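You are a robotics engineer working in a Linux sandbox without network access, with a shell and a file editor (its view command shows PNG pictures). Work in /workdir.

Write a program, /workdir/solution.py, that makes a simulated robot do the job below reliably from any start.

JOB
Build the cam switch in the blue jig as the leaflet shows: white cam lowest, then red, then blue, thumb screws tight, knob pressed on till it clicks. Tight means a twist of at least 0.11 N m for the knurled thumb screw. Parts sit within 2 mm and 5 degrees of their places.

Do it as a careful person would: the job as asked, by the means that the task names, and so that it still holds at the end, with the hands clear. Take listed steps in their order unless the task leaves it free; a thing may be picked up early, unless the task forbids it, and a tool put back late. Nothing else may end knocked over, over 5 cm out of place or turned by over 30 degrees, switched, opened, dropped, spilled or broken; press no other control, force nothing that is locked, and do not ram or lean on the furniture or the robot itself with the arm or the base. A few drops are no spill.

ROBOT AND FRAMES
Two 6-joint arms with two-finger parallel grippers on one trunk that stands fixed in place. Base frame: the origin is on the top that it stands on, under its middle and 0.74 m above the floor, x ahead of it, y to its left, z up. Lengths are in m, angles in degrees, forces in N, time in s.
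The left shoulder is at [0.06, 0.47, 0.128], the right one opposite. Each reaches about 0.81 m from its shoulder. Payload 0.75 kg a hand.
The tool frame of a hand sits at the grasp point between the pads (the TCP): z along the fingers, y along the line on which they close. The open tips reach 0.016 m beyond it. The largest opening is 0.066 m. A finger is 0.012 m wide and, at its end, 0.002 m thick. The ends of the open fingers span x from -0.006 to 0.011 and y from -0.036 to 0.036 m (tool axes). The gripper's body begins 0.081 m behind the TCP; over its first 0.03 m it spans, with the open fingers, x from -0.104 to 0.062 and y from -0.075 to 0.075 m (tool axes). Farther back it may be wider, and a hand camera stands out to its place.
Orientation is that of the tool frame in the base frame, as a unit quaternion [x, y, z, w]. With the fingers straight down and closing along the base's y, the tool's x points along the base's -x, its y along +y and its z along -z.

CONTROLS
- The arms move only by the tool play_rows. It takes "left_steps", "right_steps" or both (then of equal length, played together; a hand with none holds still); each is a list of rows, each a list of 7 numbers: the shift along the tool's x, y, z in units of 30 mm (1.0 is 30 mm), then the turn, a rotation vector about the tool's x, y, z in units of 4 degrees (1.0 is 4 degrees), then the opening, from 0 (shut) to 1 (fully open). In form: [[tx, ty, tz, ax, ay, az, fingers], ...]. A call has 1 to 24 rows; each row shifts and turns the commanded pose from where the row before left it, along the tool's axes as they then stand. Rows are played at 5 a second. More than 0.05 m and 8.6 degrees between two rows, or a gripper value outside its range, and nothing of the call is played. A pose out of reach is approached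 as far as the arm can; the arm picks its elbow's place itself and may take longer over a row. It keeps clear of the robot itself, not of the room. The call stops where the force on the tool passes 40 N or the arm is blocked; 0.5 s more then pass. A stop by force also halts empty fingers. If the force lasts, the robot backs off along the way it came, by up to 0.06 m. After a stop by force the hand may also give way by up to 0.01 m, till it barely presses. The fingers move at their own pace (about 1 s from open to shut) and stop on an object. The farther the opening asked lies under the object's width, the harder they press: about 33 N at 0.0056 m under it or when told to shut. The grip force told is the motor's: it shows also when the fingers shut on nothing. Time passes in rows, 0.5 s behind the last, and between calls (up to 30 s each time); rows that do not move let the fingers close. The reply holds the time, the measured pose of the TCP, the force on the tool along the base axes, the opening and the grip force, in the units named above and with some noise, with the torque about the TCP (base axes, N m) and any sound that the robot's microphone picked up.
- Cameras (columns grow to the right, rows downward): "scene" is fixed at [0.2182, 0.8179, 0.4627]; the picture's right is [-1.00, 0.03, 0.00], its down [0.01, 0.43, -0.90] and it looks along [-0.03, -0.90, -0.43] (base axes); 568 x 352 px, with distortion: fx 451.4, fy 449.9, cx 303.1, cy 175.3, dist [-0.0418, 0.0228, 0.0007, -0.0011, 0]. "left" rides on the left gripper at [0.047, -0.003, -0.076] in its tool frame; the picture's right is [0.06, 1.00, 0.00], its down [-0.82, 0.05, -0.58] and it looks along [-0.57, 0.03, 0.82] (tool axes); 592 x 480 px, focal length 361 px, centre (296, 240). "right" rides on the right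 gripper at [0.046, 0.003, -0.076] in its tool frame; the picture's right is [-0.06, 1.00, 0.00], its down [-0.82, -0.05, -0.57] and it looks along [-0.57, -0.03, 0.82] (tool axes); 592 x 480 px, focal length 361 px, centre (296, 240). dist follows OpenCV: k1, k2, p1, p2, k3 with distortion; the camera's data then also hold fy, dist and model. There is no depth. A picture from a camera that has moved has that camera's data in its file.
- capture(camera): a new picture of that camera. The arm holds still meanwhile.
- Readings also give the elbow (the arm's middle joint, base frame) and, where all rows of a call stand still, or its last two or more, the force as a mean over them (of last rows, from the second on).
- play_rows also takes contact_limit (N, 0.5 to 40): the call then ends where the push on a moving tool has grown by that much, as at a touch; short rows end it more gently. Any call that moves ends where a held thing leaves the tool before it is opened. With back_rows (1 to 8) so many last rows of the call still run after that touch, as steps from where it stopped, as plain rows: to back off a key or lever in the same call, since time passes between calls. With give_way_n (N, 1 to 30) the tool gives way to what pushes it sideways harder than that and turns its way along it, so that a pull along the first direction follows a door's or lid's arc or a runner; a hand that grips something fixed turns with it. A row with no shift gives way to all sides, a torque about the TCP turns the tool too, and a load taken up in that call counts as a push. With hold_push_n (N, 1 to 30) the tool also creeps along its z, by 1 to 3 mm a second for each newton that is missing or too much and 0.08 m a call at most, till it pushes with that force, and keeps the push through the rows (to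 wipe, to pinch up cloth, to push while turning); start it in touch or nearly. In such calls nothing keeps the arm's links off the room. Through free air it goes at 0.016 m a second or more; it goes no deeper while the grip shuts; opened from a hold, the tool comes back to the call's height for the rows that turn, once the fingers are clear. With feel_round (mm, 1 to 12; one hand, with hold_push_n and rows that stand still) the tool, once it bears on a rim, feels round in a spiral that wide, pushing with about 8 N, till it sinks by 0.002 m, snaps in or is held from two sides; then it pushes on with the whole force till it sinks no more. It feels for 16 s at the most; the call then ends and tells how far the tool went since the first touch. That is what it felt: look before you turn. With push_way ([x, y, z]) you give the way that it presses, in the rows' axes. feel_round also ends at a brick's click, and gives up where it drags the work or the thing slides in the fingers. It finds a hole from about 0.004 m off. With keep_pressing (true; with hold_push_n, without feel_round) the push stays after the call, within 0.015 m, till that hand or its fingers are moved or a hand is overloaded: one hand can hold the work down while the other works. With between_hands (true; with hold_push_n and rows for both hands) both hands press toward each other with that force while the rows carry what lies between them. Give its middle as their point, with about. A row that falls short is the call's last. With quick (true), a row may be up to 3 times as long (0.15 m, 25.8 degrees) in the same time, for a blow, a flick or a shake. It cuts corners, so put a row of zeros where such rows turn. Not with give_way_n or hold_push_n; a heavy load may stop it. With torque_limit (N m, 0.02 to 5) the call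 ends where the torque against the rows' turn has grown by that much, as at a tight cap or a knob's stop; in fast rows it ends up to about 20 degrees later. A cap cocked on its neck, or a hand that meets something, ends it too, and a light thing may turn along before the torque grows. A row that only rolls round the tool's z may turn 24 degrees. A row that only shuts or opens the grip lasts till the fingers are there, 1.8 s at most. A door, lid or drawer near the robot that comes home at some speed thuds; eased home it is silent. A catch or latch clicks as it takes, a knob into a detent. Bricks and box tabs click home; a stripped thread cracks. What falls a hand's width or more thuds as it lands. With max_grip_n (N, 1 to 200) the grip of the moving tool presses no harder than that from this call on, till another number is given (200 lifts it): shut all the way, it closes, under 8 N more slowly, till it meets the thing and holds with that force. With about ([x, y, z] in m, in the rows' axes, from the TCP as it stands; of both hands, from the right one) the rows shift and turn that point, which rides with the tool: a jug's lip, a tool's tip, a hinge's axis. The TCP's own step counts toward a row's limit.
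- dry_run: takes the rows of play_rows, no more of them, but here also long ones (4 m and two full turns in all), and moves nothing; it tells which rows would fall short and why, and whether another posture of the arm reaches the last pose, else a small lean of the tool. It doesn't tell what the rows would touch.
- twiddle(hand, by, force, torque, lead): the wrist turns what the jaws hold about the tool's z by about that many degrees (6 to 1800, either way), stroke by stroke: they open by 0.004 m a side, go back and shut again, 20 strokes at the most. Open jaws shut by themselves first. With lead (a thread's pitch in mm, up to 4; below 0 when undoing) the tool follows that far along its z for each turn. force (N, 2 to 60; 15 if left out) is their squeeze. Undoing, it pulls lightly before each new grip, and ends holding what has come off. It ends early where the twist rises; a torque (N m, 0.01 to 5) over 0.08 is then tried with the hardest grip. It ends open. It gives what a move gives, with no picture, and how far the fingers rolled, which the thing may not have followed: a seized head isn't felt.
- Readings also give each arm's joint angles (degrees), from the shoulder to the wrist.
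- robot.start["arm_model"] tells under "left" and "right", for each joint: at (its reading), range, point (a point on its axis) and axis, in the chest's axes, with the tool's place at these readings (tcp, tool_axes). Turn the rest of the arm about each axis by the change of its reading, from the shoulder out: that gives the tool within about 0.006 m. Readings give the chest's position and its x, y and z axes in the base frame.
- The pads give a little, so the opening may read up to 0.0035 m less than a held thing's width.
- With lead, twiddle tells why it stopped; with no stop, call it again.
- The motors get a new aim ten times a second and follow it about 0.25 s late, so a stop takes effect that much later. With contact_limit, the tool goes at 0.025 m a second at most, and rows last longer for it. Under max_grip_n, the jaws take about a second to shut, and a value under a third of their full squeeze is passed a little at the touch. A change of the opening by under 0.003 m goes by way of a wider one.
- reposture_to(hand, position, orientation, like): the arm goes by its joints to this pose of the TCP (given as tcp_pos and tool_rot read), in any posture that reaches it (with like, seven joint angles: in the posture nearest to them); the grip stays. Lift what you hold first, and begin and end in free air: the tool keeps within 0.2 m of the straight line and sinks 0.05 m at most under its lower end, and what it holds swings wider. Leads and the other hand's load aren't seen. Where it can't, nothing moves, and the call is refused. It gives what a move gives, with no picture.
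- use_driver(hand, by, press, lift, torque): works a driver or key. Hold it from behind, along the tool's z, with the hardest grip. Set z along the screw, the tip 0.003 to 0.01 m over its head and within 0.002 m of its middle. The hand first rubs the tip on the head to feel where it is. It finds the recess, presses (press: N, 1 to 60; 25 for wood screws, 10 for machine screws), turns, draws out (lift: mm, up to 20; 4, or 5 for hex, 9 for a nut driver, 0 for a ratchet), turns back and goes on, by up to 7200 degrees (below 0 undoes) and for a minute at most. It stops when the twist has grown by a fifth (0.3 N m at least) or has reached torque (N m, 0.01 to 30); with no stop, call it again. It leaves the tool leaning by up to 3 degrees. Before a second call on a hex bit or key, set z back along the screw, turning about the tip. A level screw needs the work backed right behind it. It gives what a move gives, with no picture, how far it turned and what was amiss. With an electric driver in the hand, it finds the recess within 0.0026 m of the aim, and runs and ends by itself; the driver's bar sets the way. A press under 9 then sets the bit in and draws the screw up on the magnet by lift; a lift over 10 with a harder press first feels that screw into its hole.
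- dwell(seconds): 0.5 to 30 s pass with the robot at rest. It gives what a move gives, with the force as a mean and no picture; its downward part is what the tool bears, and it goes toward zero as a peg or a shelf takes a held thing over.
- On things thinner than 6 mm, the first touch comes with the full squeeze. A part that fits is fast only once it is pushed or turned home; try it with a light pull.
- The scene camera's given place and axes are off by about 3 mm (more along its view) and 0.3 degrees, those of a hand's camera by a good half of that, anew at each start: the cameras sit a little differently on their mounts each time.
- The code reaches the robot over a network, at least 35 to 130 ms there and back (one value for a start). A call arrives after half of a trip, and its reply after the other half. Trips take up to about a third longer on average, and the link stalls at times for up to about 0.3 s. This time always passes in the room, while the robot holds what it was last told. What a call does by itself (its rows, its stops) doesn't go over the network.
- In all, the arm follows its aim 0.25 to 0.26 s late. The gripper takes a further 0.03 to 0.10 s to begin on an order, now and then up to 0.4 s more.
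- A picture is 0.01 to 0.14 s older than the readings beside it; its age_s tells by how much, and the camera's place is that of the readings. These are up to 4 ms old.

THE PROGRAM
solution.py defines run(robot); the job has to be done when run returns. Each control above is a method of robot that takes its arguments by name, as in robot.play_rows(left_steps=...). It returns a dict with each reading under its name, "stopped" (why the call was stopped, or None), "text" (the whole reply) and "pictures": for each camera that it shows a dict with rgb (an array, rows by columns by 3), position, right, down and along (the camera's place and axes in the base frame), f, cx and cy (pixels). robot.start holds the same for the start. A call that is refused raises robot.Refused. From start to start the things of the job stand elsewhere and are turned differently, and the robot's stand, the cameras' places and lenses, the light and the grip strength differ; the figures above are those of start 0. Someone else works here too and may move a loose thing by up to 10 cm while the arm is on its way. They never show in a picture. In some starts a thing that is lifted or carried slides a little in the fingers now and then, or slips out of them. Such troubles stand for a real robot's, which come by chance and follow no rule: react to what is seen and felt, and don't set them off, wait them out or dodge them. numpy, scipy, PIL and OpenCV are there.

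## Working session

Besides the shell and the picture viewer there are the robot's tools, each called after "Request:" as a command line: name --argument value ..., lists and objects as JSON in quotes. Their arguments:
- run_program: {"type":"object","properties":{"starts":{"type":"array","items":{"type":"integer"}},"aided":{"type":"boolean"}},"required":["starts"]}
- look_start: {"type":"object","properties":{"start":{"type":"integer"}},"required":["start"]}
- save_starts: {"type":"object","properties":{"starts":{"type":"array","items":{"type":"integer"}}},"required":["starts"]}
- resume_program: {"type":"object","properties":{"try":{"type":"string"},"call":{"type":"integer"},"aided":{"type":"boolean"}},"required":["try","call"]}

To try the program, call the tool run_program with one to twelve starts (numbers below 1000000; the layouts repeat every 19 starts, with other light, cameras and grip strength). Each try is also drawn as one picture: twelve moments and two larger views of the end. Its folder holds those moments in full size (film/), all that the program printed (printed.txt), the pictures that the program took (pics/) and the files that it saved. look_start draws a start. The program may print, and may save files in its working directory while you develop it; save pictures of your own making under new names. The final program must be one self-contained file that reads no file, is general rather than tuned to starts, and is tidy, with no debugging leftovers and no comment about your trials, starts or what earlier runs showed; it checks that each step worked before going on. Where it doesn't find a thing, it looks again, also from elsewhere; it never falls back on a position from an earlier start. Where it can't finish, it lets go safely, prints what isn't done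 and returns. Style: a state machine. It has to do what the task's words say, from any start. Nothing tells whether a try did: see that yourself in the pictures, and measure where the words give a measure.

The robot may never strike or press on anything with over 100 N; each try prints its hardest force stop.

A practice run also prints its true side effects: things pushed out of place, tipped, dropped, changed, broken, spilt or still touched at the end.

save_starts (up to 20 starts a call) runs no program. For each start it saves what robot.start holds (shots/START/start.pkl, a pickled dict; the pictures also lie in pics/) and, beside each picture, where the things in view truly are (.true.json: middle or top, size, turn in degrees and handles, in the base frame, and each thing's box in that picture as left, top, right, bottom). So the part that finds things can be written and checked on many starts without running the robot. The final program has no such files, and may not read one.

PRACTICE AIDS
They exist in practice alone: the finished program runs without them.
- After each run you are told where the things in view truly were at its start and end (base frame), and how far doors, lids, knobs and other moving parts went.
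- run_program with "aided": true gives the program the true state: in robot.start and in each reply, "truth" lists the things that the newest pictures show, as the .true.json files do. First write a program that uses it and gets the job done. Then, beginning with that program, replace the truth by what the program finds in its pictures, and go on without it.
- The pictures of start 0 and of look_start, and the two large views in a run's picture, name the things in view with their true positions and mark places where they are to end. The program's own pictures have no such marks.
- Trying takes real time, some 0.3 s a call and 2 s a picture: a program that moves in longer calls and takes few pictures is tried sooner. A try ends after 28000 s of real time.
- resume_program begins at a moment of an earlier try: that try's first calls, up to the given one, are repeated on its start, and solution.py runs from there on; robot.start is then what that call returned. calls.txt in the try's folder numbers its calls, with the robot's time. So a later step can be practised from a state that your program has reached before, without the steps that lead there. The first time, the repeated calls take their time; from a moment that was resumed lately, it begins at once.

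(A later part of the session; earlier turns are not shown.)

```bash
cd /workdir && sed -n 1,380p src/job.py
```

```text
# ---------------------------------------------------------------- the job

Plan = namedtuple('Plan', 'cost arm thing hold opening seat')
Turning = namedtuple('Turning', 'screw tight')
SURVEY = [(25, 290, 25), (55, 370, 0), (85, 290, 0), (100, 170, 0), (55, 200, 10)]
SPOTS = [np.array([x, y, 0.0]) for x in (10, 150, 290) for y in (-330, -210, -90, 90, 210, 330)]
HEAD_WIDTH, HEAD_OPENING = 15.6, 20.2
RUN_DOWN, HOME, TIGHT = 2110, 2600, 0.11
TURNINGS = [[Turning(0, False)], [Turning(1, True), Turning(0, True), Turning(1, True)]]
JUST_TAKEN = np.array([2, 0.4, 0.6, 0.01, 0.01, 0.02])
STEADY = np.array([1, 0.3, 0.25, 0.005, 0.005, 0.01])
SLID = np.array([4, 0.4, 4, 0.012, 0.12, 0.02])


def hovering(pick):
    """From where the hand looks at what it is about to take."""
    return raised(pick, 17) @ pose((0, 0, -28))


def lookout(arm, angle, reach, turn):
    """From where a hand looks over the table, so many degrees inward and mm away from its shoulder."""
    heading = -arm.side * np.radians(angle)
    position = arm.model.shoulder * (1, 1, 0) + (reach * np.cos(heading), reach * np.sin(heading), 190)
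    return nudged(hanging(position, heading - arm.side * np.radians(turn)), [0, 0, 0, 0, 0.21, 0])


def crowding(room):
    """The cost of having only so many mm of room."""
    return 0.0 if room > 10 else 0.5 * (10 - room) + 4 * max(0, 4 - room) + 15 * max(0, 2 - room)


def strain(arm, tool):
    """The cost of a posture: an arm stretched, a wrist turned far, or the hand close to the mast."""
    joints = arm.model.joints(tool)
    if joints is None:
        return np.inf
    told, roll = links(arm.model.shoulder, joints - arm.lags.mean(0))[0], np.degrees(abs(joints[5]))
    room = clearance(np.array([carry(place, OPEN_HAND) for place in (tool, told)]), BODY).min()
    stretch = max(0.0, 60 - np.degrees(joints[2])) / 3
    return stretch + max(0.0, roll - 45) / 15 + max(0.0, roll - 150) + crowding(room - 2) if room > -2 else np.inf


class Screw:
    """A thumb screw in its hole, and by how many degrees the fingers have turned it."""

    def __init__(self, seat):
        self.seat, self.turned = seat, 0.0


class Builder:
    """The state machine: each state does one thing, checks it and returns the next state."""

    def __init__(self, robot):
        self.link = Link(robot)
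        self.arms = [Arm(self.link, hand) for hand in ('left', 'right')]
        self.bench = Bench([arm.model for arm in self.arms])
        self.views, self.failed, self.screws, self.turnings = [], [], [], []
        self.plan = self.held = self.target = self.seat = self.centre = self.rolls = None
        self.last_seen = np.array([150.0, 0.0, 0.0])
        self.attempts = self.hitches = self.searches = 0

    def run(self):
        state = self.survey
        while state is not None:
            note_state(self, state)  #dev
            try:
                state = state()
            except self.link.robot.Refused:
                note('refused', traceback.format_exc()[-300:])  #dev
                state = self.after_refusal(state)

    def after_refusal(self, state):
        self.attempts += 1
        for arm in self.arms:
            arm.sure_of_aim = False
        if state in (self.give_up, self.finish):
            return None
        return self.give_up if self.attempts > 12 or not self.bench.things else self.choose if self.held is None else self.mend

    @property
    def step(self):
        return STEPS[len(self.bench.built)]

    # -- getting about

    def way(self, arm, goal, onward=()):
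        """A route to a pose, and through others after it, that the robot would follow; or None."""
        if not arm.sure_of_aim:
            arm.regain_aim()
        points = hand_points(max(arm.opening(), arm.grip))
        if self.held is not None and arm is self.plan.arm:
            points = np.vstack([points, carry(self.held, SHAPES[self.step.name].points[::5])])
        beyond = [arm.model.joints(place) for place in onward]
        if any(joints is None for joints in beyond):
            return None
        tried = routes(arm, goal, points, self.bench.obstacles(), self.bench.ground)
        return next((path for path in tried if arm.allows(path + beyond)), None)

    def travel(self, arm, goal):
        path = self.way(arm, goal)
        return path is not None and arm.follow(path, 40, 1)

    def park(self, arm):
        goal = hanging((290, 450 * arm.side, 200), 0)
        for rise in (np.clip(175 - arm.tool()[2, 3], 5, 50), 30):
            if np.linalg.norm((arm.tool() - goal)[:3, 3]) > 40:
                arm.move(raised(arm.tool(), rise), 20)
                self.travel(arm, goal)

    def make_way(self, arm):
        for other in self.arms:
            if other is not arm:
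                self.park(other)

    def visit(self, arm, point, back=45, height=150, turn=0):
        """Takes a hand to where its camera has a point in view; tells whether it got there."""
        toward = point - arm.model.shoulder
        heading = np.arctan2(toward[1], toward[0]) + np.radians(turn)
        return self.travel(arm, hanging((point[0], point[1], height), heading) @ pose((back, 0, 0)))

    def view_of(self, point, turn=0):
        """A view of a point from the nearer hand that gets there, or None."""
        for arm in sorted(self.arms, key=lambda arm: np.linalg.norm(point - arm.model.shoulder)):
            self.make_way(arm)
            if any(self.visit(arm, point, back, 140 + point[2] / 2, turn) for back in (45, 80, 115)):
                return arm.look()
        return None

    # -- planning

    def room_at(self, pick, thing, opening):
        return clearance(carry(pick, hand_points(round(opening))), self.bench.obstacles(thing, pick))

    def plans_with(self, cost, arm, thing, hold):
        """Plans that take a thing in this way, one for each way round that it fits its seat."""
        step, pick = self.step, thing.pose @ hold.taking
        cost += strain(arm, pick)
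        if cost > 300 or any(arm.model.joints(place) is None for place in (hovering(pick), raised(pick, 65))):
            return
        openings = [min(hold.span + spare, FULL_OPENING) for spare in (12, 7)]
        rooms = [crowding(self.room_at(pick, thing, opening)) + 3 * k for k, opening in enumerate(openings)]
        opening = openings[int(np.argmin(rooms))]
        cost += min(rooms) + min(30, self.bench.ground.intrusion(carry(pick, OPEN_HAND)) / 2)
        cost += 25 * sum(np.abs(gap(pick, other) / (15, 15, 15, 0.2, 0.2, 0.2)).max() < 1 for other in self.failed)
        if min(rooms) > 100:
            return
        if hold.makeshift:
            yield Plan(cost, arm, thing, hold, opening, None)
            return
        for extra, seat in self.seats(arm, hold.keeping, hold.width):
            yield Plan(cost + extra, arm, thing, hold, opening, seat)

    def seats(self, arm, keeping, width):
        """The ways round that the part fits its seat and the arm gets it there, each with its cost."""
        step = self.step
        standing = [obstacle for name, place in self.bench.stack()
                    if name == 'screw' or name == 'star wheel' and step.name == 'screw'
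                    for obstacle in obstacles_of(name, place, name == 'star wheel')]
        for turn in {'foot': (0,), 'screw': range(0, 360, 30)}.get(step.name, (0, 180)):
            seat = upright(step.seat, np.radians(turn))
            put = self.bench.jig @ seat @ keeping
            cost = strain(arm, put) + strain(arm, raised(put, step.mouth + 26))
            cost += crowding(clearance(carry(put, hand_points(width + 8)), standing))
            if cost < 200:
                yield cost, seat

    def plans(self, things):
        """Ways to take one of these things, the cheapest first; those by the mast or the growing stack go early."""
        options, waiting = [], []
        for arm, thing in product(self.arms, things):
            reach, from_jig, from_mast = (np.linalg.norm(thing.pose[:2, 3] - point[:2])
                                          for point in (arm.model.shoulder, self.bench.jig[:3, 3], 0 * Z))
            cost = reach / 40 + min(from_jig, 130) / 4 + 2.5 * np.clip(from_mast - 95, 0, 25)
            holds = rescue_holds(thing.name, thing.pose) if thing.astray else []
            holds += holds_for(thing.name) * (not thing.astray or tip_of(thing.pose) < 6)
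            options += [(cost + hold.cost, arm, thing, hold) for hold in holds]
        for option in sorted(options, key=lambda option: option[0]):
            while waiting and waiting[0].cost < option[0] + 5:
                yield waiting.pop(0)
            waiting = sorted(waiting + list(self.plans_with(*option)), key=lambda plan: plan.cost)
        yield from waiting

    def first_feasible(self, plans):
        """The cheapest plan that the robot would follow; each pose is asked about only once."""
        answers = {}

        def reachable(arm, *poses):
            key = (arm.hand, poses[-1].round(2).tobytes())
            if key not in answers:
                self.make_way(arm)
                answers[key] = self.way(arm, poses[0], poses[1:]) is not None
            return answers[key]

        for plan in plans:
            pick = plan.thing.pose @ plan.hold.taking
            if len(answers) > 100:
                break
            if reachable(plan.arm, hovering(pick), raised(pick, 17), pick):
                put = None if plan.hold.makeshift else self.bench.jig @ plan.seat @ plan.hold.keeping
                if put is None or reachable(plan.arm, raised(put, self.step.mouth + 25), put):
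                    return plan
        return None

    def free_places(self, arm):
        """Poses of the tool that put the held part on bare table, the handiest first."""
        name, obstacles, found = self.step.name, self.bench.obstacles() + BODY, []
        rest = resting(name, inverse(self.held), self.target)
        points = np.vstack([OPEN_HAND, carry(self.held, SHAPES[name].points[::5])])
        for x, y, turn in product(range(60, 340, 35), range(-330, 340, 35), np.radians(range(0, 360, 30))):
            place = upright((x, y, 0), turn) @ rest
            tool = place @ inverse(self.held)
            if self.bench.ground.is_bare(np.array([x, y])) and math.hypot(x, y) > 130 and arm.model.joints(tool) is not None:
                placed = carry(tool, points)
                cost = np.linalg.norm((tool - arm.tool())[:2, 3]) / 15 + strain(arm, tool) + self.bench.ground.intrusion(placed)
                if 45 < tip_of(rest) < 110:
                    next_pick = holding_at(carry(place, CORES[name] * Z), math.degrees(math.atan2(*-place[1::-1, 2])), -45)
                    cost += min(strain(arm, next_pick), 60) + crowding(clearance(carry(next_pick, OPEN_HAND), obstacles) - 8)
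                found.append((cost + 2 * max(0.0, 25 - clearance(placed, obstacles)), tool))
        return [tool for _, tool in sorted(found, key=lambda entry: entry[0])[:25]]

    # -- seeing

    def fit_held(self, view, spread=STEADY):
        """Brings the held part's pose in the hand up to date; tells whether it was seen."""
        members, guess = [(SHAPES[self.step.name], np.eye(4))], inverse(view.mount) @ self.held
        axes = np.kron(np.eye(2), self.held[:3, :3])
        tight, loose = (axes.T @ np.diag(1 / np.square(sizes)) @ axes for sizes in (spread, SLID))
        fit = best_of(fit_edges(view, members, guess, tight, (), (5, 3, 2), start)
                      for start in (guess, slide(view, members, guess, 8)[1]))
        moved = np.linalg.norm(gap(guess, fit.place)[:3]) > (0.5 if spread is STEADY else 2.5)
        if moved or fit.score < 0.6:
            tipped = [inverse(view.mount) @ pose((0, 0, 12 + down), rotation_of(Y * tip)) @ pose((0, 0, -12)) @ self.held
                      for down, tip in product((0, 3, 6), np.radians([0, 4, -4, 9, -9, 15, -15]))]
            other = best_of(fit_edges(view, members, guess, loose, (), (5, 3, 2), slide(view, members, start, 20)[1])
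                            for start in tipped)
            note('doubt', fit.score, other.score, gap(self.held, view.mount @ other.place))  #dev
            fit = other if other.score > fit.score + 0.02 + 0.5 * np.linalg.norm(gap(fit.place, other.place)[3:]) else fit
        if self.step.name == 'screw' and not self.plan.thing.astray:
            fit.place = tipped_screw(view, fit.place, guess, 1.3 if spread is STEADY else 0.3 * (spread is SLID))
        note_fit(view, 'held', members, fit, (), gap(guess, fit.place))  #dev
        if fit.score > 0.5 and (spread is not STEADY or np.linalg.norm(gap(guess, fit.place)[:3]) > 0.5):
            self.held = view.mount @ fit.place
        return fit.score > 0.45

    def sight_seat(self):
        """Looks at the held part and the stack together; the seat's pose as this arm reckons it, or None."""
        view = self.plan.arm.look()
        if not self.holding() or not self.fit_held(view):
            return None
        blockers = [(SHAPES[self.step.name], inverse(view.mount) @ self.held)]
        stack = self.bench.find_stack(view, blockers)
        if stack.score < 0.35 and stack.count > 300:
            return None
        if stack.score < 0.42 or stack.count < 120:
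            stack.place = view.place(self.bench.jig)
        if not self.bench.wanted('plate'):
            stack = self.bench.find_top(view, stack, blockers)
        seat = view.camera() @ stack.place @ self.plan.seat
        if self.step.name == 'screw':
            seat = seat @ upright((0, 0, 0), yaw_of(inverse(seat) @ self.plan.arm.tool() @ self.held))
        return seat

    def fit_apart(self, view, place, doubt):
        """The fit of the part to be taken, when it stands in the holder or lies astray."""
        thing = self.plan.thing
        if thing.in_holder:
            return self.bench.find_screw(view, place)
        fit = fit_astray(view, thing.name, place, doubt * np.array([1, 1, 1, 0.005, 0.005, 0.005]), self.bench.scene(thing))
        note_fit(view, 'placed', [(SHAPES[thing.name], np.eye(4))], fit, (), gap(view.place(place), fit.place))  #dev
        return fit

    def holding(self):
        opening, hold = self.plan.arm.opening(), self.plan.hold
        return opening > 3 if hold.makeshift else abs(opening + 1.2 - hold.width) < 2.5

    def height_in_seat(self, view, name, seat):
        """How high over its seat a view shows a part; infinite if it does not show it there."""
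        members, covering = [(SHAPES[name], np.eye(4))], [(SHAPES[name], view.place(self.bench.jig @ seat))]
        stack = self.bench.find_stack(view, covering)
        if stack.score < 0.42:
            stack.place = view.place(self.bench.jig)
        base = (stack if self.bench.wanted('plate') else self.bench.find_top(view, stack, covering)).place
        guess, lean = base @ seat, 0.002 if name == 'screw' else 0.03
        if name == 'bridge':
            return 0.0 if shows_copper(view, guess) else np.inf
        blockers = [(shape, base @ place) for shape, place in self.bench.members() if np.any(place[:3, 3] != seat[:3, 3])]
        fit = best_of(fit_edges(view, members, guess, np.array([0.5, 0.5, 5, lean, lean, 0.08]), blockers, (5, 3, 2),
                                guess @ pose((0, 0, by))) for by in (0, 3, 6, 10, 14))
        note_fit(view, 'placed', members, fit, blockers, gap(guess, fit.place))  #dev
        return gap(guess, fit.place)[2] - 0.3 if fit.score > 0.42 else np.inf

    def is_seated(self, name, seat, proud=0.0):
        """Whether a part shows in its seat, or at most so far proud of it, from here or from elsewhere."""
        views = chain([self.plan.arm.look()], (self.view_of((self.bench.jig @ seat)[:3, 3], turn) for turn in (45, -45)))
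        return any(view is not None and -3 < self.height_in_seat(view, name, seat) < 3 + proud for view in views)

    # -- states: finding

    def survey(self):
        """Looks over the table with both hands' cameras."""
        for arm in self.arms:
            arm.regain_aim()
            arm.move(lookout(arm, *SURVEY[0]), 45)
        for arm, station in product(self.arms, SURVEY):
            arm.move(lookout(arm, *station), 45, 1)
            self.views.append(arm.look())
        self.bench.find_jig(self.views)
        if self.bench.jig is None:
            return self.give_up
        for view in self.views:
            self.bench.ground.add(view, view.silhouette(SHAPES['jig'], view.place(self.bench.jig), 12))
        return self.calibrate

    def calibrate(self):
        """Each hand looks at the jig from close by; then the earlier pictures are read again."""
        rough = len(self.bench.calibration.sightings)
        for arm in self.arms:
            self.park(arm)
        for arm in self.arms:
            good = 0
            for back, height, turn in ((45, 150, 0), (60, 130, 35), (60, 130, -35), (80, 180, 0), (45, 150, 70), (45, 150, -70)):
                if good < 2 and self.visit(arm, self.bench.jig[:3, 3], back, height, turn * arm.side):
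                    self.views.append(arm.look())
                    good += self.bench.find_empty_jig(self.views[-1])
            self.park(arm)
            if not good:
                return self.give_up
        del self.bench.calibration.sightings[:rough]
        self.bench.calibration.solve(4)
        self.bench.find_jig(self.views[:2 * len(SURVEY)])
        self.bench.ground = Ground()
        while self.views:
            self.bench.take_in(self.views.pop(0))
        self.bench.add_screws()
        return self.choose

    def find_fallen(self, view):
        """Looks in a view for the part that is due, lying in any way, and makes sure of it from two more sides."""
        name, scene = self.step.name, self.bench.scene()
        for guesses in fallen_in(view, name, scene, self.bench.supports(self.last_seen))[:2]:
            core = carry(guesses[0], CORES[name] * Z)
            views = [other for other in (self.view_of(core, turn) for turn in (-30, 30)) if other is not None]
            for other in views:
                self.bench.take_in(other)
            if not self.bench.lacks(name):
                return
            place = agreed((views + [view])[:2], name, guesses, self.bench.scene()) if views else None
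            if place is not None:
                self.bench.note_fallen(name, place)
                return

    def seek(self):
        """Looks for the part that is due, round where it was last and then farther off; the second time, everywhere."""
        self.searches += 1
        name, bench, seen = self.step.name, self.bench, set()
        bench.things = [thing for thing in bench.things if not (thing.astray and thing.name == name)]
        on_stack = math.dist(self.last_seen[:2], bench.jig[:2, 3]) < 60
        near = np.r_[self.last_seen[:2], on_stack * max(place[2, 3] for _, place in bench.stack())]
        spots = sorted(SPOTS + [hole[:3, 3] for hole in bench.holes()[:name == 'screw']], key=lambda spot: math.dist(spot, near))
        for spot, turn in [(near, turn) for turn in (0, 55, -55)] + [(spot, 0) for spot in spots]:
            view = self.view_of(spot, turn)
            if view is None:
                continue
            seen.update(bench.take_in(view))
            if name == 'screw':
                bench.add_screws(view)
            if bench.lacks(name):
                self.find_fallen(view)
            if self.searches == 1 and not bench.lacks(name):
                return self.choose
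        bench.things = [thing for thing in bench.things if thing in seen or thing.name == 'holder' or not thing.on_table]
        return self.choose

    def choose(self):
        if len(self.bench.built) >= LIMIT: return dev_end(self)  #dev
        if len(self.bench.built) == len(STEPS):
            return self.finish
        if self.bench.lacks(self.step.name) and not self.searches and not self.turnings:
            return self.seek
```

```bash
cd /workdir && sed -n 381,731p src/job.py
```

```text
        self.attempts += 1
        if self.attempts > 12:
            return self.give_up
        if self.turnings:
            return self.reach_head
        things = self.bench.named(self.step.name)
        plan = self.first_feasible(self.plans(things))
        if plan is None:
            self.last_seen = things[0].pose[:3, 3] if things else self.last_seen
            return self.seek if self.searches < 2 else self.give_up
        self.plan, self.last_seen, self.searches, self.hitches = plan, plan.thing.pose[:3, 3], 0, 0
        note_plan(self)  #dev
        return self.approach

    # -- states: taking

    def approach(self):
        """Looks at the part from above, and goes on if it lies as planned."""
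        arm, thing = self.plan.arm, self.plan.thing
        before, pick = thing.pose, thing.pose @ self.plan.hold.taking
        room = self.room_at(pick, thing, self.plan.opening)
        self.make_way(arm)
        for back, arm.grip in ((18, FULL_OPENING), (0, FULL_OPENING), (0, self.plan.opening))[thing.name not in LARGE:]:
            hover = hovering(pick) @ pose((back, 0, 0))
            if self.room_at(hover, thing, arm.grip) > (8 if arm.grip == FULL_OPENING else -2) and self.travel(arm, hover):
                break
        else:
            self.failed.append(pick)
            return self.choose
        view = arm.look()
        shown = self.bench.take_in(view)
        fit = shown.get(thing) if thing.on_table else self.fit_apart(view, thing.pose, 2)
        if fit is None or fit.score < 0.4 or thing.name != self.step.name:
            thing.misses += 1
            self.failed.append(pick)
            return self.choose
        place = view.camera() @ fit.place
        self.target = levelled(place, place[2, 3]) if thing.on_table else place
        if thing.on_table and abs(wrap(yaw_of(place) - yaw_of(before))) > np.pi / 2 and thing.name != 'foot':
            self.target = self.target @ HALF_TURN
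        if thing.astray:
            thing.pose = place
        off = gap(before, self.target)
        hemmed = self.room_at(self.target @ self.plan.hold.taking, thing, self.plan.opening) < min(room - 2, 3)
        moved = np.linalg.norm(off[:2]) > 12 or abs(off[5]) > 0.15 or thing.astray and np.linalg.norm(off[3:]) > 0.08
        return self.choose if (moved or hemmed) and not thing.in_holder else self.grasp

    def grasp(self):
        arm, hold, thing = self.plan.arm, self.plan.hold, self.plan.thing
        pick = self.target @ hold.taking
        clear = min(carry(self.target, SHAPES[thing.name].corners)[:, 2].max() + TIP - pick[2, 3], 14) + 4
        if self.room_at(pick, thing, arm.grip) < 8:
            arm.set_grip(self.plan.opening)
        arm.grip = self.plan.opening
        leeway = max(1.2, 0.17 * (self.plan.opening - hold.span))
        straight = max(0.0, clear - 4 - leeway / (arm.slant(pick) + 1e-6))
        up = (Z - pick[2, 1] * pick[:3, 1]) / (1 - pick[2, 1] ** 2)
        if not arm.poise(pose(up * straight) @ pick, np.eye(4), clear + 2 - straight):
            return self.let_go
        view = arm.look()
        if thing.astray:
            fit = self.fit_apart(view, self.target, 1)
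        elif thing.in_holder:
            fit = best_fit(view, 'screw head', [view.place(self.target)], 3, np.array([3, 3, 0.5, 1e-3, 1e-3, 1e-3]))
        else:
            fit = best_fit(view, thing.name, [view.place(self.target)], 3, np.array([3, 3, 0.7, 0.006, 0.006, 0.05]))
        note_fit(view, 'near', [(SHAPES[thing.name], np.eye(4))], fit, (), gap(view.place(self.target), fit.place))  #dev
        if fit.score < 0.4:
            return self.let_go
        self.target = view.camera() @ fit.place
        pick = self.target @ hold.taking
        arm.settle(pose(up * straight) @ pick, over=clear - 3 - straight, within=1.1, turn=1.5, lean=1.2, tries=4)
        if not arm.settle(pose(up * straight) @ pick, within=2.2, turn=5, lean=3, tries=0):
            return self.let_go
        start, arc = arm.joints(), arm.tool()[2, 3] - pick[2, 3] - (straight or -3)
        arm.sink(start, pick[2, 3], arc=arc, pace=6, up=up)
        over = arm.tool()[2, 3] - pick[2, 3]
        if 1.2 < over < 6 and arm.sure_of_aim:
            arm.sink(start, pick[2, 3] - min(over, 3), arc=arc, up=up)
        if arm.tool()[2, 3] - pick[2, 3] > 4:
            return self.let_go
        held, nominal = inverse(arm.tool()) @ self.target, inverse(hold.keeping)
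        tipped = vector_of(held[:3, :3] @ nominal[:3, :3].T)[1]
        self.held = pose((held[0, 3], nominal[1, 3], held[2, 3]), rotation_of(Y * tipped) @ nominal[:3, :3])
        arm.set_grip(0)
        note('grip', arm.opening(), arm.reading('gripper_force'), gap(nominal, held))  #dev
        return self.lift if self.holding() else self.let_go

    def lift(self):
        arm = self.plan.arm
        self.bench.things.remove(self.plan.thing)
        arm.move(pose(55 * self.target[:3, 2] if self.plan.thing.in_holder else 25 * Z) @ arm.tool(), 12, 1)
        if self.holding() and self.plan.hold.makeshift:
            return self.set_down
        return self.bring if self.holding() and self.fit_held(arm.look(), JUST_TAKEN) else self.mend

    def let_go(self):
        """Leaves the part where it lies, to try another way."""
        arm = self.plan.arm
        self.failed.append(self.target @ self.plan.hold.taking)
        self.held = None
        arm.set_grip(self.plan.opening)
        arm.move(hovering(arm.tool()), 10)
        return self.choose

    # -- states: placing

    def bring(self):
        """Carries the part to its seat, the way round that suits how it now lies in the hand."""
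        arm, keeping, seat = self.plan.arm, inverse(self.held), None
        for _, way_round in sorted(self.seats(arm, keeping, self.plan.hold.width), key=lambda entry: entry[0]):
            put = self.bench.jig @ way_round @ keeping
            path = self.way(arm, raised(put, self.step.mouth + 22), [put])
            if path is not None:
                self.plan = self.plan._replace(seat=way_round)
                seat = self.sight_seat() if arm.follow(path, 40, 1) else None
                break
        if seat is None or not arm.poise(raised(seat, self.step.mouth - 1), self.held, 10):
            return self.mend
        return self.align

    def align(self):
        """Looks and corrects till the part hangs over its seat; after misses it aims a little aside."""
        arm = self.plan.arm
        aside = 0.9 * (self.hitches > 1) * np.array([np.cos(2.4 * self.hitches), np.sin(2.4 * self.hitches), 0])
        for _ in range(5):
            self.seat = self.sight_seat()
            if self.seat is None:
                return self.mend
            goal = raised(self.seat, self.step.mouth - 1) @ pose(aside)
            if arm.settle(goal, self.held, 2.5, 0.65, 0.8, 1.0, 0):
                break
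            arm.settle(goal, self.held, 4)
        return self.insert if self.holding() and arm.settle(goal, self.held, 0, 2, 3, 3, 0) else self.mend

    def insert(self):
        """Lowers the part in small steps, and backs off if it stops short of its seat."""
        arm, step = self.plan.arm, self.step
        start, level = arm.joints(), self.seat[2, 3]
        lowest = carry(inverse(self.held), [(-3, 0, TIP), (9, 0, TIP)])[:, 2].min()
        floor = {'bridge': step.mouth - lowest, 'screw': 9, 'knob': 5}.get(step.name, 0)
        arc = (arm.tool() @ self.held)[2, 3] - level - step.mouth + 3
        depths = np.linspace(step.mouth - 3, floor - 2.5, int((step.mouth - floor) / 5) + 2)
        self.link.sounds = ''
        for depth in np.r_[depths[:-1][:3], depths[4:-1:2], depths[-1]]:
            arm.sink(start, level + depth, self.held, arc)
            height = (arm.tool() @ self.held)[2, 3] - level
            if height > depth + 4.5 or not self.holding():
                break
        note('inserted', height, floor)  #dev
        if not self.holding():
            return self.mend
        if height < floor + 2.5:
            return self.press if step.name == 'knob' else self.release
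        self.hitches += 1
        arm.move(raised(arm.tool(), step.mouth + 8 - height), 8)
        if self.hitches > 6 or not arm.poise(raised(self.seat, step.mouth - 1), self.held, 10):
            return self.mend
        if step.name == 'screw':
            self.fit_held(arm.look(), SLID)
        return self.align

    def press(self):
        """Presses the knob on till it clicks."""
        arm = self.plan.arm
        for force in (22, 28, 30):
            if 'snap' not in self.link.sounds and 'click' not in self.link.sounds:
                arm.play([arm.aim] * 12, hold_push_n=force)
                arm.aim, arm.sure_of_aim = arm.told_tool(), False
                note('press', self.link.sounds, (arm.tool() @ self.held)[2, 3])  #dev
        return self.release

    def withdraw(self, opening):
        """Opens the fingers and takes the hand up to where it sees what it held."""
        arm = self.plan.arm
        if arm.sure_of_aim:
            arm.play(arm.aims([arm.command_for(arm.joints(), np.zeros(6))], 5))
        arm.set_grip(opening)
        self.held = None
        arm.move(raised(arm.tool(), 26), 8)
        arm.grip = FULL_OPENING
        for back in (40, 20, 0):
            path = arm.line(raised(arm.tool(), max(28, 18 - back * arm.tool()[2, 0])) @ pose((back, 0, 0)))
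            if path and arm.allows(path):
                arm.follow(path, 15, 1)
                break

    def release(self):
        self.withdraw(self.plan.hold.width + (6 if self.step.name == 'screw' else 8))
        return self.check

    def check(self):
        """Counts the part as built if a picture shows it in its seat; a screw stands proud till it is turned."""
        name, seat = self.step.name, self.plan.seat
        self.last_seen = (self.bench.jig @ seat)[:3, 3]
        if self.is_seated(name, seat, 9 * (name == 'screw')):
            self.bench.built.append((name, seat))
            self.attempts, self.failed = 0, []
            if name == 'screw':
                self.screws.append(Screw(levelled(seat, seat[2, 3])))
                self.turnings = list(TURNINGS[len(self.screws) - 1])
        return self.choose

    # -- states: tightening

    def reach_head(self):
        """Sets a hand's fingers, straight down, round the head of the screw that is to be turned."""
        seat, plans = self.screws[self.turnings[0].screw].seat, []
        for arm, heading in product(self.arms, np.radians(range(0, 360, 20))):
            hold = hanging((0, 0, 96 + TIP), heading)
            tool = self.bench.jig @ seat @ hold
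            if all(arm.model.joints(raised(tool, by)) is not None for by in (0, 40)):
                cost = strain(arm, tool) - min(clearance(carry(tool, OPEN_HAND), BODY), 70) / 4 + 6 * (arm is not self.plan.arm)
                plans.append(Plan(cost, arm, None, Hold(0, HEAD_WIDTH, HEAD_WIDTH, hold, hold, False), HEAD_OPENING + 1.5, seat))
        for self.plan in sorted(plans, key=lambda plan: plan.cost):
            arm, tool = self.plan.arm, self.bench.jig @ seat @ self.plan.hold.taking
            self.make_way(arm)
            if self.way(arm, raised(tool, 36), [tool]) is not None and self.travel(arm, raised(tool, 36)):
                break
        else:
            return self.give_up
        arm.grip = self.plan.opening
        arm.poise(tool, np.eye(4), 22)
        note_truth(self)  #dev
        view = arm.look()
        stack = self.bench.find_stack(view)
        tool = (view.camera() @ stack.place if stack.score > 0.42 else self.bench.jig) @ seat @ self.plan.hold.taking
        arm.settle(tool, over=15, within=0.7, turn=3, lean=1.2)
        start = arm.joints()
        for by in (10, 5, 1.5):
            arm.sink(start, tool[2, 3] + by, arc=25)
            if arm.tool()[2, 3] > tool[2, 3] + by + 4.5:
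                return self.leave_head
        self.target = pose(tool[:3, 3], arm.tool()[:3, :3])
        self.centre, self.rolls = arm.command_for(arm.model.joints(self.target), np.zeros(6))[:5], arm.free_roll()
        return self.run_down

    def take_head(self, angle):
        """Opens the fingers, rolls them back to an angle and shuts them on the head; tells whether they hold it."""
        arm = self.plan.arm
        arm.set_grip(HEAD_OPENING)
        off = (arm.tool() - self.target)[:3, 3]
        if not arm.sure_of_aim:
            arm.regain_aim()
        elif np.linalg.norm(off[:2]) > 1.8 or abs(off[2]) > 2.5:
            self.centre += np.clip(0.4 * (arm.model.joints(self.target) - arm.joints())[:5], -0.003, 0.003)
        arm.play(arm.aims([np.r_[self.centre, arm.joints()[5]]], 5))
        return arm.roll(angle, 23, torque_limit=0.3) and arm.set_grip(0) and self.holding()

    def stroke(self, length, pace, torque=0.3):
        """Takes the head and turns it by so many degrees at most; tells whether it resisted, or None if it was not held."""
        arm, screw = self.plan.arm, self.screws[self.turnings[0].screw]
        middle, half = np.mean(self.rolls), min(np.ptp(self.rolls), np.radians(length)) / 2
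        if not self.take_head(middle - half):
            return None
        before = arm.joints()[5]
        arm.roll(middle + half, pace, torque_limit=torque)
        screw.turned += max(np.degrees(arm.joints()[5] - before), 20)
        note('stroke', arm.reading('gripper_force'), torque, np.degrees(arm.joints()[5] - before), (arm.tool() - self.target)[:3, 3], arm.opening(), arm.reading('wrist_torque')[2], (self.link.reading['stopped'] or '')[30:55], self.turnings[0].screw, screw.turned)  #dev
        return 'torque' in (self.link.reading['stopped'] or '')

    def run_down(self):
        """Turns the screw in with long strokes till its head is just clear of the plate, which one tight screw would tip."""
        turning = self.turnings[0]
        screw = self.screws[turning.screw]
        while screw.turned < RUN_DOWN - 20:
            if self.stroke(RUN_DOWN - screw.turned, 18) is None:
                return self.leave_head
        if turning.tight:
            return self.tighten
        self.turnings.pop(0)
        self.attempts = 0
        return self.leave_head

    def tighten(self):
        """Turns the screw home in short strokes, till it is felt to resist and seen to be down."""
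        screw = self.screws[self.turnings[0].screw]
        for _ in range(max(3, int((HOME - screw.turned) / 60))):
            if self.stroke(60, 10) is None:
                return self.leave_head
        felt = [self.stroke(55, 2.5, TIGHT) for _ in range(2)]
        if not all(felt) and not (any(felt) and self.stroke(55, 2.5, TIGHT)):
            if screw.turned < 2 * HOME:
                return self.tighten
            print('A thumb screw was turned far enough to be tight, but was not felt to resist.')
        self.stroke(30, 8, 0.5)
        self.withdraw(HEAD_OPENING)
        if self.is_seated('screw', screw.seat, 0.7):
            self.turnings.pop(0)
            self.attempts = 0
        return self.choose

    def leave_head(self):
        self.withdraw(HEAD_OPENING)
        return self.choose

    # -- states: when something is amiss

    def mend(self):
        """After a hitch on the way: goes on if the part is still held well."""
        arm = self.plan.arm
        self.hitches += 1
        self.last_seen = (arm.tool() @ self.held)[:3, 3]
        arm.set_grip(0)
        if arm.opening() < 3:
            self.withdraw(self.plan.hold.width + 8)
            seat = self.plan.seat
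            over_seat = seat is not None and math.dist(self.last_seen[:2], (self.bench.jig @ seat)[:2, 3]) < 20
            return self.check if over_seat else self.choose
        arm.move(raised(arm.tool(), 10), 8, 1)
        if self.hitches < (14 if self.step.name == 'screw' else 6) and self.holding() and not self.plan.hold.makeshift and self.fit_held(arm.look(), SLID):
            return self.bring
        return self.set_down if self.hitches > 1 else self.mend

    def put_on_table(self):
        """Stands the held part on a free spot; tells whether it did."""
        arm = self.plan.arm
        for tool in self.free_places(arm):
            if self.way(arm, raised(tool, 30), [tool]) is not None and self.travel(arm, raised(tool, 30)):
                start = arm.joints()
                for by in (14, 7, 2, -2):
                    arm.sink(start, tool[2, 3] + by, arc=0)
                    if arm.tool()[2, 3] > tool[2, 3] + by + 3.5:
                        break
                self.last_seen = (tool @ self.held)[:3, 3]
                if tip_of(tool @ self.held) < 10:
                    self.bench.expect(self.step.name, levelled(tool @ self.held))
                self.withdraw(arm.opening() + 12)
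                return True
        return False

    def set_down(self):
        """Puts the part down, to take it anew."""
        self.failed.append(self.target @ self.plan.hold.taking)
        return self.choose if self.put_on_table() else self.give_up

    def give_up(self):
        undone = ['tightening the screws'] * bool(self.turnings) + [step.name for step in STEPS[len(self.bench.built):]]
        print('Not done:', ', '.join(undone))
        if self.held is not None and not self.put_on_table():
            self.withdraw(FULL_OPENING)
        return self.finish

    def finish(self):
        for arm in self.arms:
            self.park(arm)
        return None


def run(robot):
    Builder(robot).run()
```

```bash
cd /workdir && cat src/arm.py && cat dropx.py && cat dd.py && cat sk.py
```

```text
# ---------------------------------------------------------------- moving an arm

FULL_OPENING, TIP = 66.0, 17.0


class Link:
    """The robot, with its latest readings."""

    def __init__(self, robot):
        self.robot, self.reading, self.sounds = robot, robot.start, ''

    def call(self, name, **arguments):
        reply = getattr(self.robot, name)(**arguments)
        if 'left_tcp_pos' in reply:
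            self.reading = reply
        self.sounds += str(reply.get('heard') or '')
        return reply


class Arm:
    """One arm, steered by its joints so that their friction can be allowed for."""
    SAG = np.radians([0, 0.55, 0.25, 0, 0, 0])
    STICK = np.radians([0.2, 0.6, 0.35, 0.2, 0.25, 0.25])

    def __init__(self, link, hand):
        self.link, self.hand, self.side = link, hand, 1 if hand == 'left' else -1
        self.model = ArmModel(self.side)
        self.lags = np.array([self.SAG - self.STICK, self.SAG + self.STICK])
        self.aim, self.sure_of_aim, self.grip = self.told_tool(), False, FULL_OPENING
        self.mount = self.measure_mount(Picture(link.reading['pictures'][hand]))

    def reading(self, name):
        return self.link.reading[f'{self.hand}_{name}']

    def told_tool(self):
        return pose(1000 * np.array(self.reading('tcp_pos')), Rotation.from_quat(self.reading('tool_rot')).as_matrix())

    def opening(self):
        return 1000 * self.reading('gripper_width')

    def joints(self):
        """The joint readings, sharpened by the finer reading of the tool's pose."""
        signs = np.array([-self.side, 1, 1, -self.side, 1, -self.side])
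        joints = np.radians(self.reading('joint angles'))[[0, 1, 3, 4, 5, 6]] * signs
        told = self.told_tool()
        tool, points, axes = links(self.model.shoulder, joints)
        rows = np.vstack([np.cross(axes, tool[:3, 3] - points).T / 0.06, axes.T / 8e-4, np.eye(6) / 7e-4])
        misses = np.r_[(told - tool)[:3, 3] / 0.06, vector_of(told[:3, :3] @ tool[:3, :3].T) / 8e-4, np.zeros(6)]
        return joints + np.linalg.lstsq(rows, misses, rcond=None)[0]

    def tool(self):
        return self.model.tool(self.joints())

    def measure_mount(self, picture):
        """The camera's pose in the tool's frame, from where the fingers show in its picture."""
        fingers, guess = [(Fingers(self.opening()), np.eye(4))], inverse(picture.told) @ self.told_tool()
        start = slide(picture, fingers, guess, 20)[1]
        fit = fit_edges(picture, fingers, guess, np.array([1.2, 1.2, 2.2, 0.002, 0.002, 0.002]), (), (12, 8, 4, 2), start)
        note('mount', self.hand, fit.score, gap(guess, fit.place))  #dev
        return inverse(fit.place if fit.score > 0.6 else guess)

    def look(self):
        data = self.link.call('capture', camera=self.hand)['pictures'][self.hand]
        view = View(data, self.model, self.joints(), self.mount, self.opening())
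        note_view(self, view)  #dev
        return view

    def regain_aim(self):
        """Makes the commanded pose known again, after a call that moved it by itself."""
        self.aim = self.told_tool()
        try:
            self.link.call('reposture_to', hand=self.hand, position=self.reading('tcp_pos'), orientation=self.reading('tool_rot'))
            self.sure_of_aim = True
        except self.link.robot.Refused:
            self.sure_of_aim = False

    def rows(self, aims):
        rows, last = [], self.aim
        for aim in aims:
            step = gap(last, aim)
            rows.append(np.r_[step[:3] / 30, np.degrees(step[3:]) / 4, self.grip / FULL_OPENING].round(7).tolist())
            last = aim
        return rows

    def aims(self, commands, pace):
        """Commanded poses through these joint angles, at most pace mm apart."""
        aims, last = [], self.aim
        for command in commands:
            aim = links(self.model.shoulder, command)[0]
            step = gap(last, aim)
            count = int(max(np.linalg.norm(step[:3]) / pace, np.degrees(np.linalg.norm(step[3:])) / 8.3)) + 1
            aims += [nudged(last, step * k / count) for k in range(1, count)] + [aim]
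            last = aim
        return aims

    def play(self, aims, **options):
        """Plays commanded poses; tells whether they were all reached."""
        for first in range(0, len(aims), 24):
            part = aims[first:first + 24]
            reply = self.link.call('play_rows', **{f'{self.hand}_steps': self.rows(part)}, **options)
            self.aim = part[-1]
            if reply['stopped'] or any('reach' in key for key in reply):
                note('stopped', reply['stopped'], [reply[key] for key in reply if 'reach' in key])  #dev
                self.aim, self.sure_of_aim = self.told_tool(), False
                return False
        return True

    def command_for(self, joints, way):
        """The command that leaves each joint at its angle, when it comes from that way or stands still."""
        return joints - np.where(way > 0, self.lags[0], np.where(way < 0, self.lags[1], self.lags.mean(0)))

    def follow(self, path, pace=40, rest=0):
        """Runs through joint angles in free air, and notes how far the joints trailed."""
        commands, ways, last = [], np.zeros(6), self.joints()
        for joints in path:
            moved = np.abs(joints - last) > self.STICK / 3
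            ways, last = np.where(moved, np.sign(joints - last), ways), np.where(moved, joints, last)
            commands.append(self.command_for(joints, ways))
        before = self.joints()
        aims = self.aims(commands, pace)
        if not self.play(aims + aims[-1:] * rest):
            return False
        joints = self.joints()
        note('lag', self.hand, before, path[-1], commands[-1], joints, ways)  #dev
        for k in np.flatnonzero((ways != 0) & (np.abs(joints - before) > 2 * self.STICK) & self.sure_of_aim):
            lag = self.lags[int(ways[k] < 0)]
            lag[k] += 0.2 * np.clip(joints[k] - commands[-1][k] - lag[k], -self.STICK[k], self.STICK[k])
        band = np.maximum(self.lags[1] - self.lags[0], self.STICK)
        self.lags = self.lags.mean(0) + np.outer((-0.5, 0.5), band)
        return True

    def line(self, goal, spacing=15):
        """Joint angles along the straight line to a pose, or None where it leaves the arm's reach."""
        start = self.tool()
        step = gap(start, goal)
        count = int(np.linalg.norm(step[:3]) / spacing) + 1
        path = [self.model.joints(nudged(start, step * k / count)) for k in range(1, count + 1)]
        return None if any(joints is None for joints in path) else path

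    def move(self, goal, pace=20, rest=0):
        path = self.line(goal, pace - 3)
        return path is not None and self.follow(path, pace, rest)

    def allows(self, path):
        """Asks the robot whether it would follow these joint angles without meeting itself."""
        some = path[:-2:len(path) // 22 + 1] + path[-2:]
        rows = self.rows([links(self.model.shoulder, joints - self.lags.mean(0))[0] for joints in some])
        try:
            return 'fall short' not in self.link.call('dry_run', **{f'{self.hand}_steps': rows})['text']
        except self.link.robot.Refused:
            return False

        self.grip = min(opening, FULL_OPENING)
        return self.play([self.aim])

    def roll(self, angle, pace, **options):
        """Turns the last joint alone to an angle, by at most pace degrees a row."""
        turn = angle - joints_for(self.model.shoulder, self.aim)[5]
        count = int(np.degrees(abs(turn)) / pace) + 1
        return self.play([nudged(self.aim, [0, 0, 0, 0, 0, turn * k / count]) for k in range(1, count + 1)], **options)

    def free_roll(self):
        """The angles between which the last joint may turn where the hand stands."""
        joints, ends = self.joints(), []
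        for way in (-1, 1):
            turn = 0.0
            while abs(turn) < 2.1 and abs(joints[5] + turn + 0.25 * way) < 2.85 and self.allows(
                    [joints + np.eye(6)[5] * (turn + 0.35 * way)]):
                turn += 0.25 * way
            ends.append(joints[5] + turn)
        return ends

    def lowered(self, joints, height, held=np.eye(4)):
        """The joint angles with the shoulder alone turned till the held thing is at this height."""
        joints = joints.copy()
        for _ in range(3):
            tool, points, axes = self.model.links(joints)
            point = (tool @ held)[:3, 3]
            joints[1] += (height - point[2]) / np.cross(axes[1], point - points[1])[2]
        return joints

    def slant(self, tool):
        """How far the tool moves across its fingers for each mm that the shoulder lowers it."""
        joints = self.model.joints(tool)
        if joints is None:
            return 0.0
        _, points, axes = self.model.links(joints)
        way = np.cross(axes[1], tool[:3, 3] - points[1])
        return abs(way @ tool[:3, 1] / way[2])

    def poise(self, goal, held, height):
        """Takes the held thing to this height over its goal, on the arc that the shoulder sweeps."""
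        joints = self.model.joints(goal @ inverse(held))
        return joints is not None and self.move(self.model.tool(self.lowered(joints, goal[2, 3] + height, held)), 10, 1)

    def miss(self, goal, held):
        """How the held thing would lie off its goal if the shoulder lowered it there, and how joints change that."""
        tool, points, axes = self.model.links(self.lowered(self.joints(), goal[2, 3], held))
        thing = tool @ held
        miss = np.r_[(goal - thing)[:3, 3], vector_of(goal[:3, :3] @ thing[:3, :3].T)]
        return miss, np.vstack([np.cross(axes, thing[:3, 3] - points).T, axes.T])

    def settle(self, goal, held=np.eye(4), over=0.0, within=0.5, turn=0.5, lean=0.8, tries=8):
        """Brings the held thing, at least so far over its goal, onto the arc that the shoulder lowers it on."""
        pushed = np.zeros(6)
        for attempt in range(tries + 1):
            miss, jacobian = self.miss(goal, held)
            level = (self.tool() @ held)[2, 3]
            note('settle', self.hand, attempt, miss, level - goal[2, 3])  #dev
            off, leaning = np.linalg.norm(miss[:2]), np.degrees(np.linalg.norm(miss[3:5]))
            if level < goal[2, 3] + over:
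                level = goal[2, 3] + over + 3
            elif off < within and np.degrees(abs(miss[5])) < turn and leaning < 1.3 * lean:
                return True
            if attempt == tries:
                return False
            change = np.zeros(6)
            change[[1, 3, 4, 5]] = np.linalg.solve(jacobian[np.ix_([0, 1, 2, 5], [1, 3, 4, 5])], miss[[0, 1, 2, 5]])
            if np.degrees(np.linalg.norm((miss - jacobian @ change)[3:5])) > lean:
                change = np.linalg.solve(jacobian, miss)
            needed = np.abs(change) * np.linalg.norm(jacobian[:3], axis=0) > 0.55 * within
            needed[1], needed[5] = False, np.degrees(abs(change[5])) > 0.7 * turn
            joints, ways = self.joints(), np.sign(change) * needed
            target = self.lowered(joints + change * needed, level, held)
            target[1], ways[1] = (target[1], np.sign(target[1] - joints[1])) if abs(target[1] - joints[1]) > 0.004 else (joints[1], 0)
            extra = (np.maximum(pushed * ways, 0) + 0.0008) * ways
            command = self.command_for(target, ways) + extra
            if not self.play(self.aims([command], 10)):
                return False
            note('step', self.hand, joints, target, command, self.joints(), ways)  #dev
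            left = target - self.joints()
            stuck = left * ways > 0.5 * np.abs(target - joints)
            pushed = np.clip(extra + 0.25 * left, -0.012, 0.012) * stuck

    def sink(self, start, height, held=np.eye(4), arc=6, pace=4, up=Z):
        """Lowers the held thing from these angles to a height: by the shoulder for arc mm, then in a straight line."""
        level = (self.model.tool(start) @ held)[2, 3]
        bent = self.lowered(start, max(height, level - arc), held)
        tool = self.model.tool(bent)
        joints = self.model.joints(pose(up * (height - (tool @ held)[2, 3])) @ tool)
        ways = np.sign(joints - bent) * (np.abs(joints - bent) > self.STICK / 2)
        ways[1] = 1
        commands = [self.command_for(joints, ways)]
        if (self.tool() @ held)[2, 3] > level - arc + 2 > height + 2:
            commands.insert(0, self.command_for(bent, np.eye(6)[1]))
        done = self.play(self.aims(commands, pace))
        note('sink', self.hand, height, (self.tool() @ held)[:3, 3], self.reading('wrist_force'))  #dev
        return done
class Dropper(Builder):
    forced=None; tries=0; todo=None
    @property
    def step(self): return self.forced or STEPS[len(self.bench.built)]
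    def choose(self):
        if self.todo is None:
            self.rng=np.random.default_rng(int(abs(self.bench.jig[1,3])*1000))
            self.K=int(self.rng.choice([1,2,2,2,3]))
            rest=list(self.rng.permutation(['white cam','red cam','blue cam','star wheel','knob','dial ring','plate','deck','housing']))
            self.todo=list(self.rng.permutation(['bridge','bridge','bridge','screw','screw']+rest[:6]))
        if len(self.bench.built)<self.K and self.forced is None: return Builder.choose(self)
        self.tries+=1
        if self.forced is None or self.tries>2:
            if not self.todo: return self.finish
            name=self.todo.pop(); self.forced=[s for s in STEPS if s.name==name][-1]; self.tries=1
        plan=self.first_feasible(p for p in self.plans(self.bench.named(self.forced.name)) if not p.hold.makeshift)
        if plan is None: self.forced=None; self.K=0; return self.choose
        self.plan,self.hitches=plan,0; note_plan(self)
        return self.approach
    def bring(self):
        if self.forced is None: return Builder.bring(self)
        arm,B,R,name=self.plan.arm,self.bench,self.rng,self.forced.name
        mode='stack' if len(self.todo) in (0,5) else R.choice(['table','table','part']) if name not in LARGE else 'part'
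        for k in range(60):
            if mode=='stack': p=B.jig[:3,3]+np.r_[R.uniform(-22,22,2),0]; p[2]=max(o.top for n,q in B.built for o in obstacles_of(n,q))+18
            elif mode=='part':
                t=R.choice([t for t in B.things if t.name not in('holder','screw')]); p=t.pose[:3,3]+np.r_[R.uniform(-25,25,2),R.uniform(50,80)]
            else:
                p=np.array([R.uniform(60,300),R.uniform(-300,300),R.uniform(50,90)])
                if not B.ground.is_bare(p) or clearance(p[None]*(1,1,0),B.obstacles()+BODY)<35: continue
            a=R.uniform(0,6.3); tip=rotation_of(np.array([np.cos(a),np.sin(a),0])*(R.uniform(0.6,1.2) if mode=='table' and name!='screw' else R.uniform(0,0.2)))
            tool=pose(p,tip@rotation_of(Z*R.uniform(0,6.3)))@inverse(self.held)
            pts=carry(tool,OPEN_HAND)
            if strain(arm,tool)<15 and clearance(pts,B.obstacles()+[TABLE])>14 and B.ground.intrusion(pts)<1 and self.travel(arm,tool): break
        else: mode='none'
        self.last_seen=(arm.tool()@self.held)[:3,3]; arm.set_grip(66); self.held=None
        arm.move(raised(arm.tool(),35),15,3); out=[]
        for turn in (0,55,-55):
            v=self.view_of(self.last_seen*(1,1,0) if mode!='stack' else self.last_seen*(1,1,0.6),turn)
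            if v is not None:
                if not out: before=[(t.name,t.pose,dict(t.votes)) for t in B.things]
                B.take_in(v); out.append(v.number)
        if out: note('drop',name,mode,self.last_seen,out,before,[(t.name,t.pose,dict(t.votes)) for t in B.things],B.jig,list(B.built))
        self.forced=None; self.K=0; self.failed=[]
        return self.choose
def _run(robot): Dropper(robot).run()
from an import *
TN={'bridge':'contact bridge','deck':'contact deck','screw':'knurled thumb screw','plate':'front plate','housing':'detent housing','knob':'bar knob','foot':'switch foot'}
def cases(pat='025'):
    out=[]
    for r in sorted(glob.glob(f'runs/{pat}_start*/notes.pkl')):
        r=r.split('/')[1]; N,C=load(r); known=[t for t in C[0][2].get('truth',[])] if C[0][2] else []
        seen=[]
        for n in N:
            if n[3]!='drop': continue
            name,mode,at,views,before,after,jig,built=n[4:]
            # truth: entries of that name that were not listed at that place before the drop
            old=[t for c in C[:views[0]-8] if c[2] for t in c[2].get('truth',[]) if t['name']==TN.get(name,name)]
            new=[t for v in views for t in C[v-1][2]['truth'] if t['name']==TN.get(name,name) and all(math.dist(t['centre'],o['centre'])>0.004 for o in old)]
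            new.sort(key=lambda t:-min([math.dist(t['centre'],o['centre']) for o in old]+[1]))
            out.append(dict(run=r,name=name,mode=mode,at=at,views=views,before=before,after=after,jig=jig,built=built,truth=new[0] if new else None))
    return out
if __name__=='__main__':
    K=cases(); pickle.dump(K,open('drops.pkl','wb')); from collections import defaultdict; D=defaultdict(list)
    for i,c in enumerate(K):
        t=c['truth']
        found=t and any(n==c['name'] and np.linalg.norm(p[:2,3]-1000*np.array(t['centre'][:2]))<14 for n,p,_ in c['after'])
        D[c['name']].append(f"{i}{c['mode'][0]}:"+(f"{t.get('tilt',0):.0f}/z{1000*t['centre'][2]:.0f}/d{np.linalg.norm(c['at'][:2]-1000*np.array(t['centre'][:2])):.0f}{'*' if found else ''}" if t else '?'))
    for k,v in D.items(): print(k,' '.join(v))
from an import *
for r in sorted(glob.glob(f'runs/{sys.argv[1]}_start*/notes.pkl')):
    N,C=load(r.split('/')[1]); line='';cur=None
    def scr(R,hand):
        T=[t for t in R.get('truth',[]) if 'screw' in t['name'] and np.hypot(*(np.array(t['centre'][:2])-R[hand+'_tcp_pos'][:2]))<0.028]
        return T[0] if T else None
    tot={0:0,1:0}
    for n in [n for n in N if n[3]=='stroke']:
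        hand=[h for h in('left','right') if h+'_steps' in C[n[2]-1][1]][0]; R=C[n[2]-1][2]
        if cur!=n[11]: cur=n[11]; line+=f'\n  {"AB"[cur]} {hand}'; last=None
        k=n[2]-2
        while C[k][1].get('max_grip_n') is None: k-=1
        a,b=scr(C[k][2],hand),scr(R,hand); d='-'
        if a and b:
            d=(a['yaw']-b['yaw']+30)%360-30
            if last is not None and abs((last-a['yaw']+180)%360-180)>6: line+=f' <{(last-a["yaw"]+180)%360-180:.0f}>'
            last=b['yaw']; tot[cur]+=d; d=f'{d:.0f}'
        line+=f' {"t" if n[5]<0.15 else "s" if n[4]<21 else "H"}{n[6]:.0f}:{100*n[9]:.0f}{"T" if "orque" in str(R["stopped"]) else "!" if R["stopped"] else ""}/{d}'
    if line: print(r[5:-10],tot,line)
```

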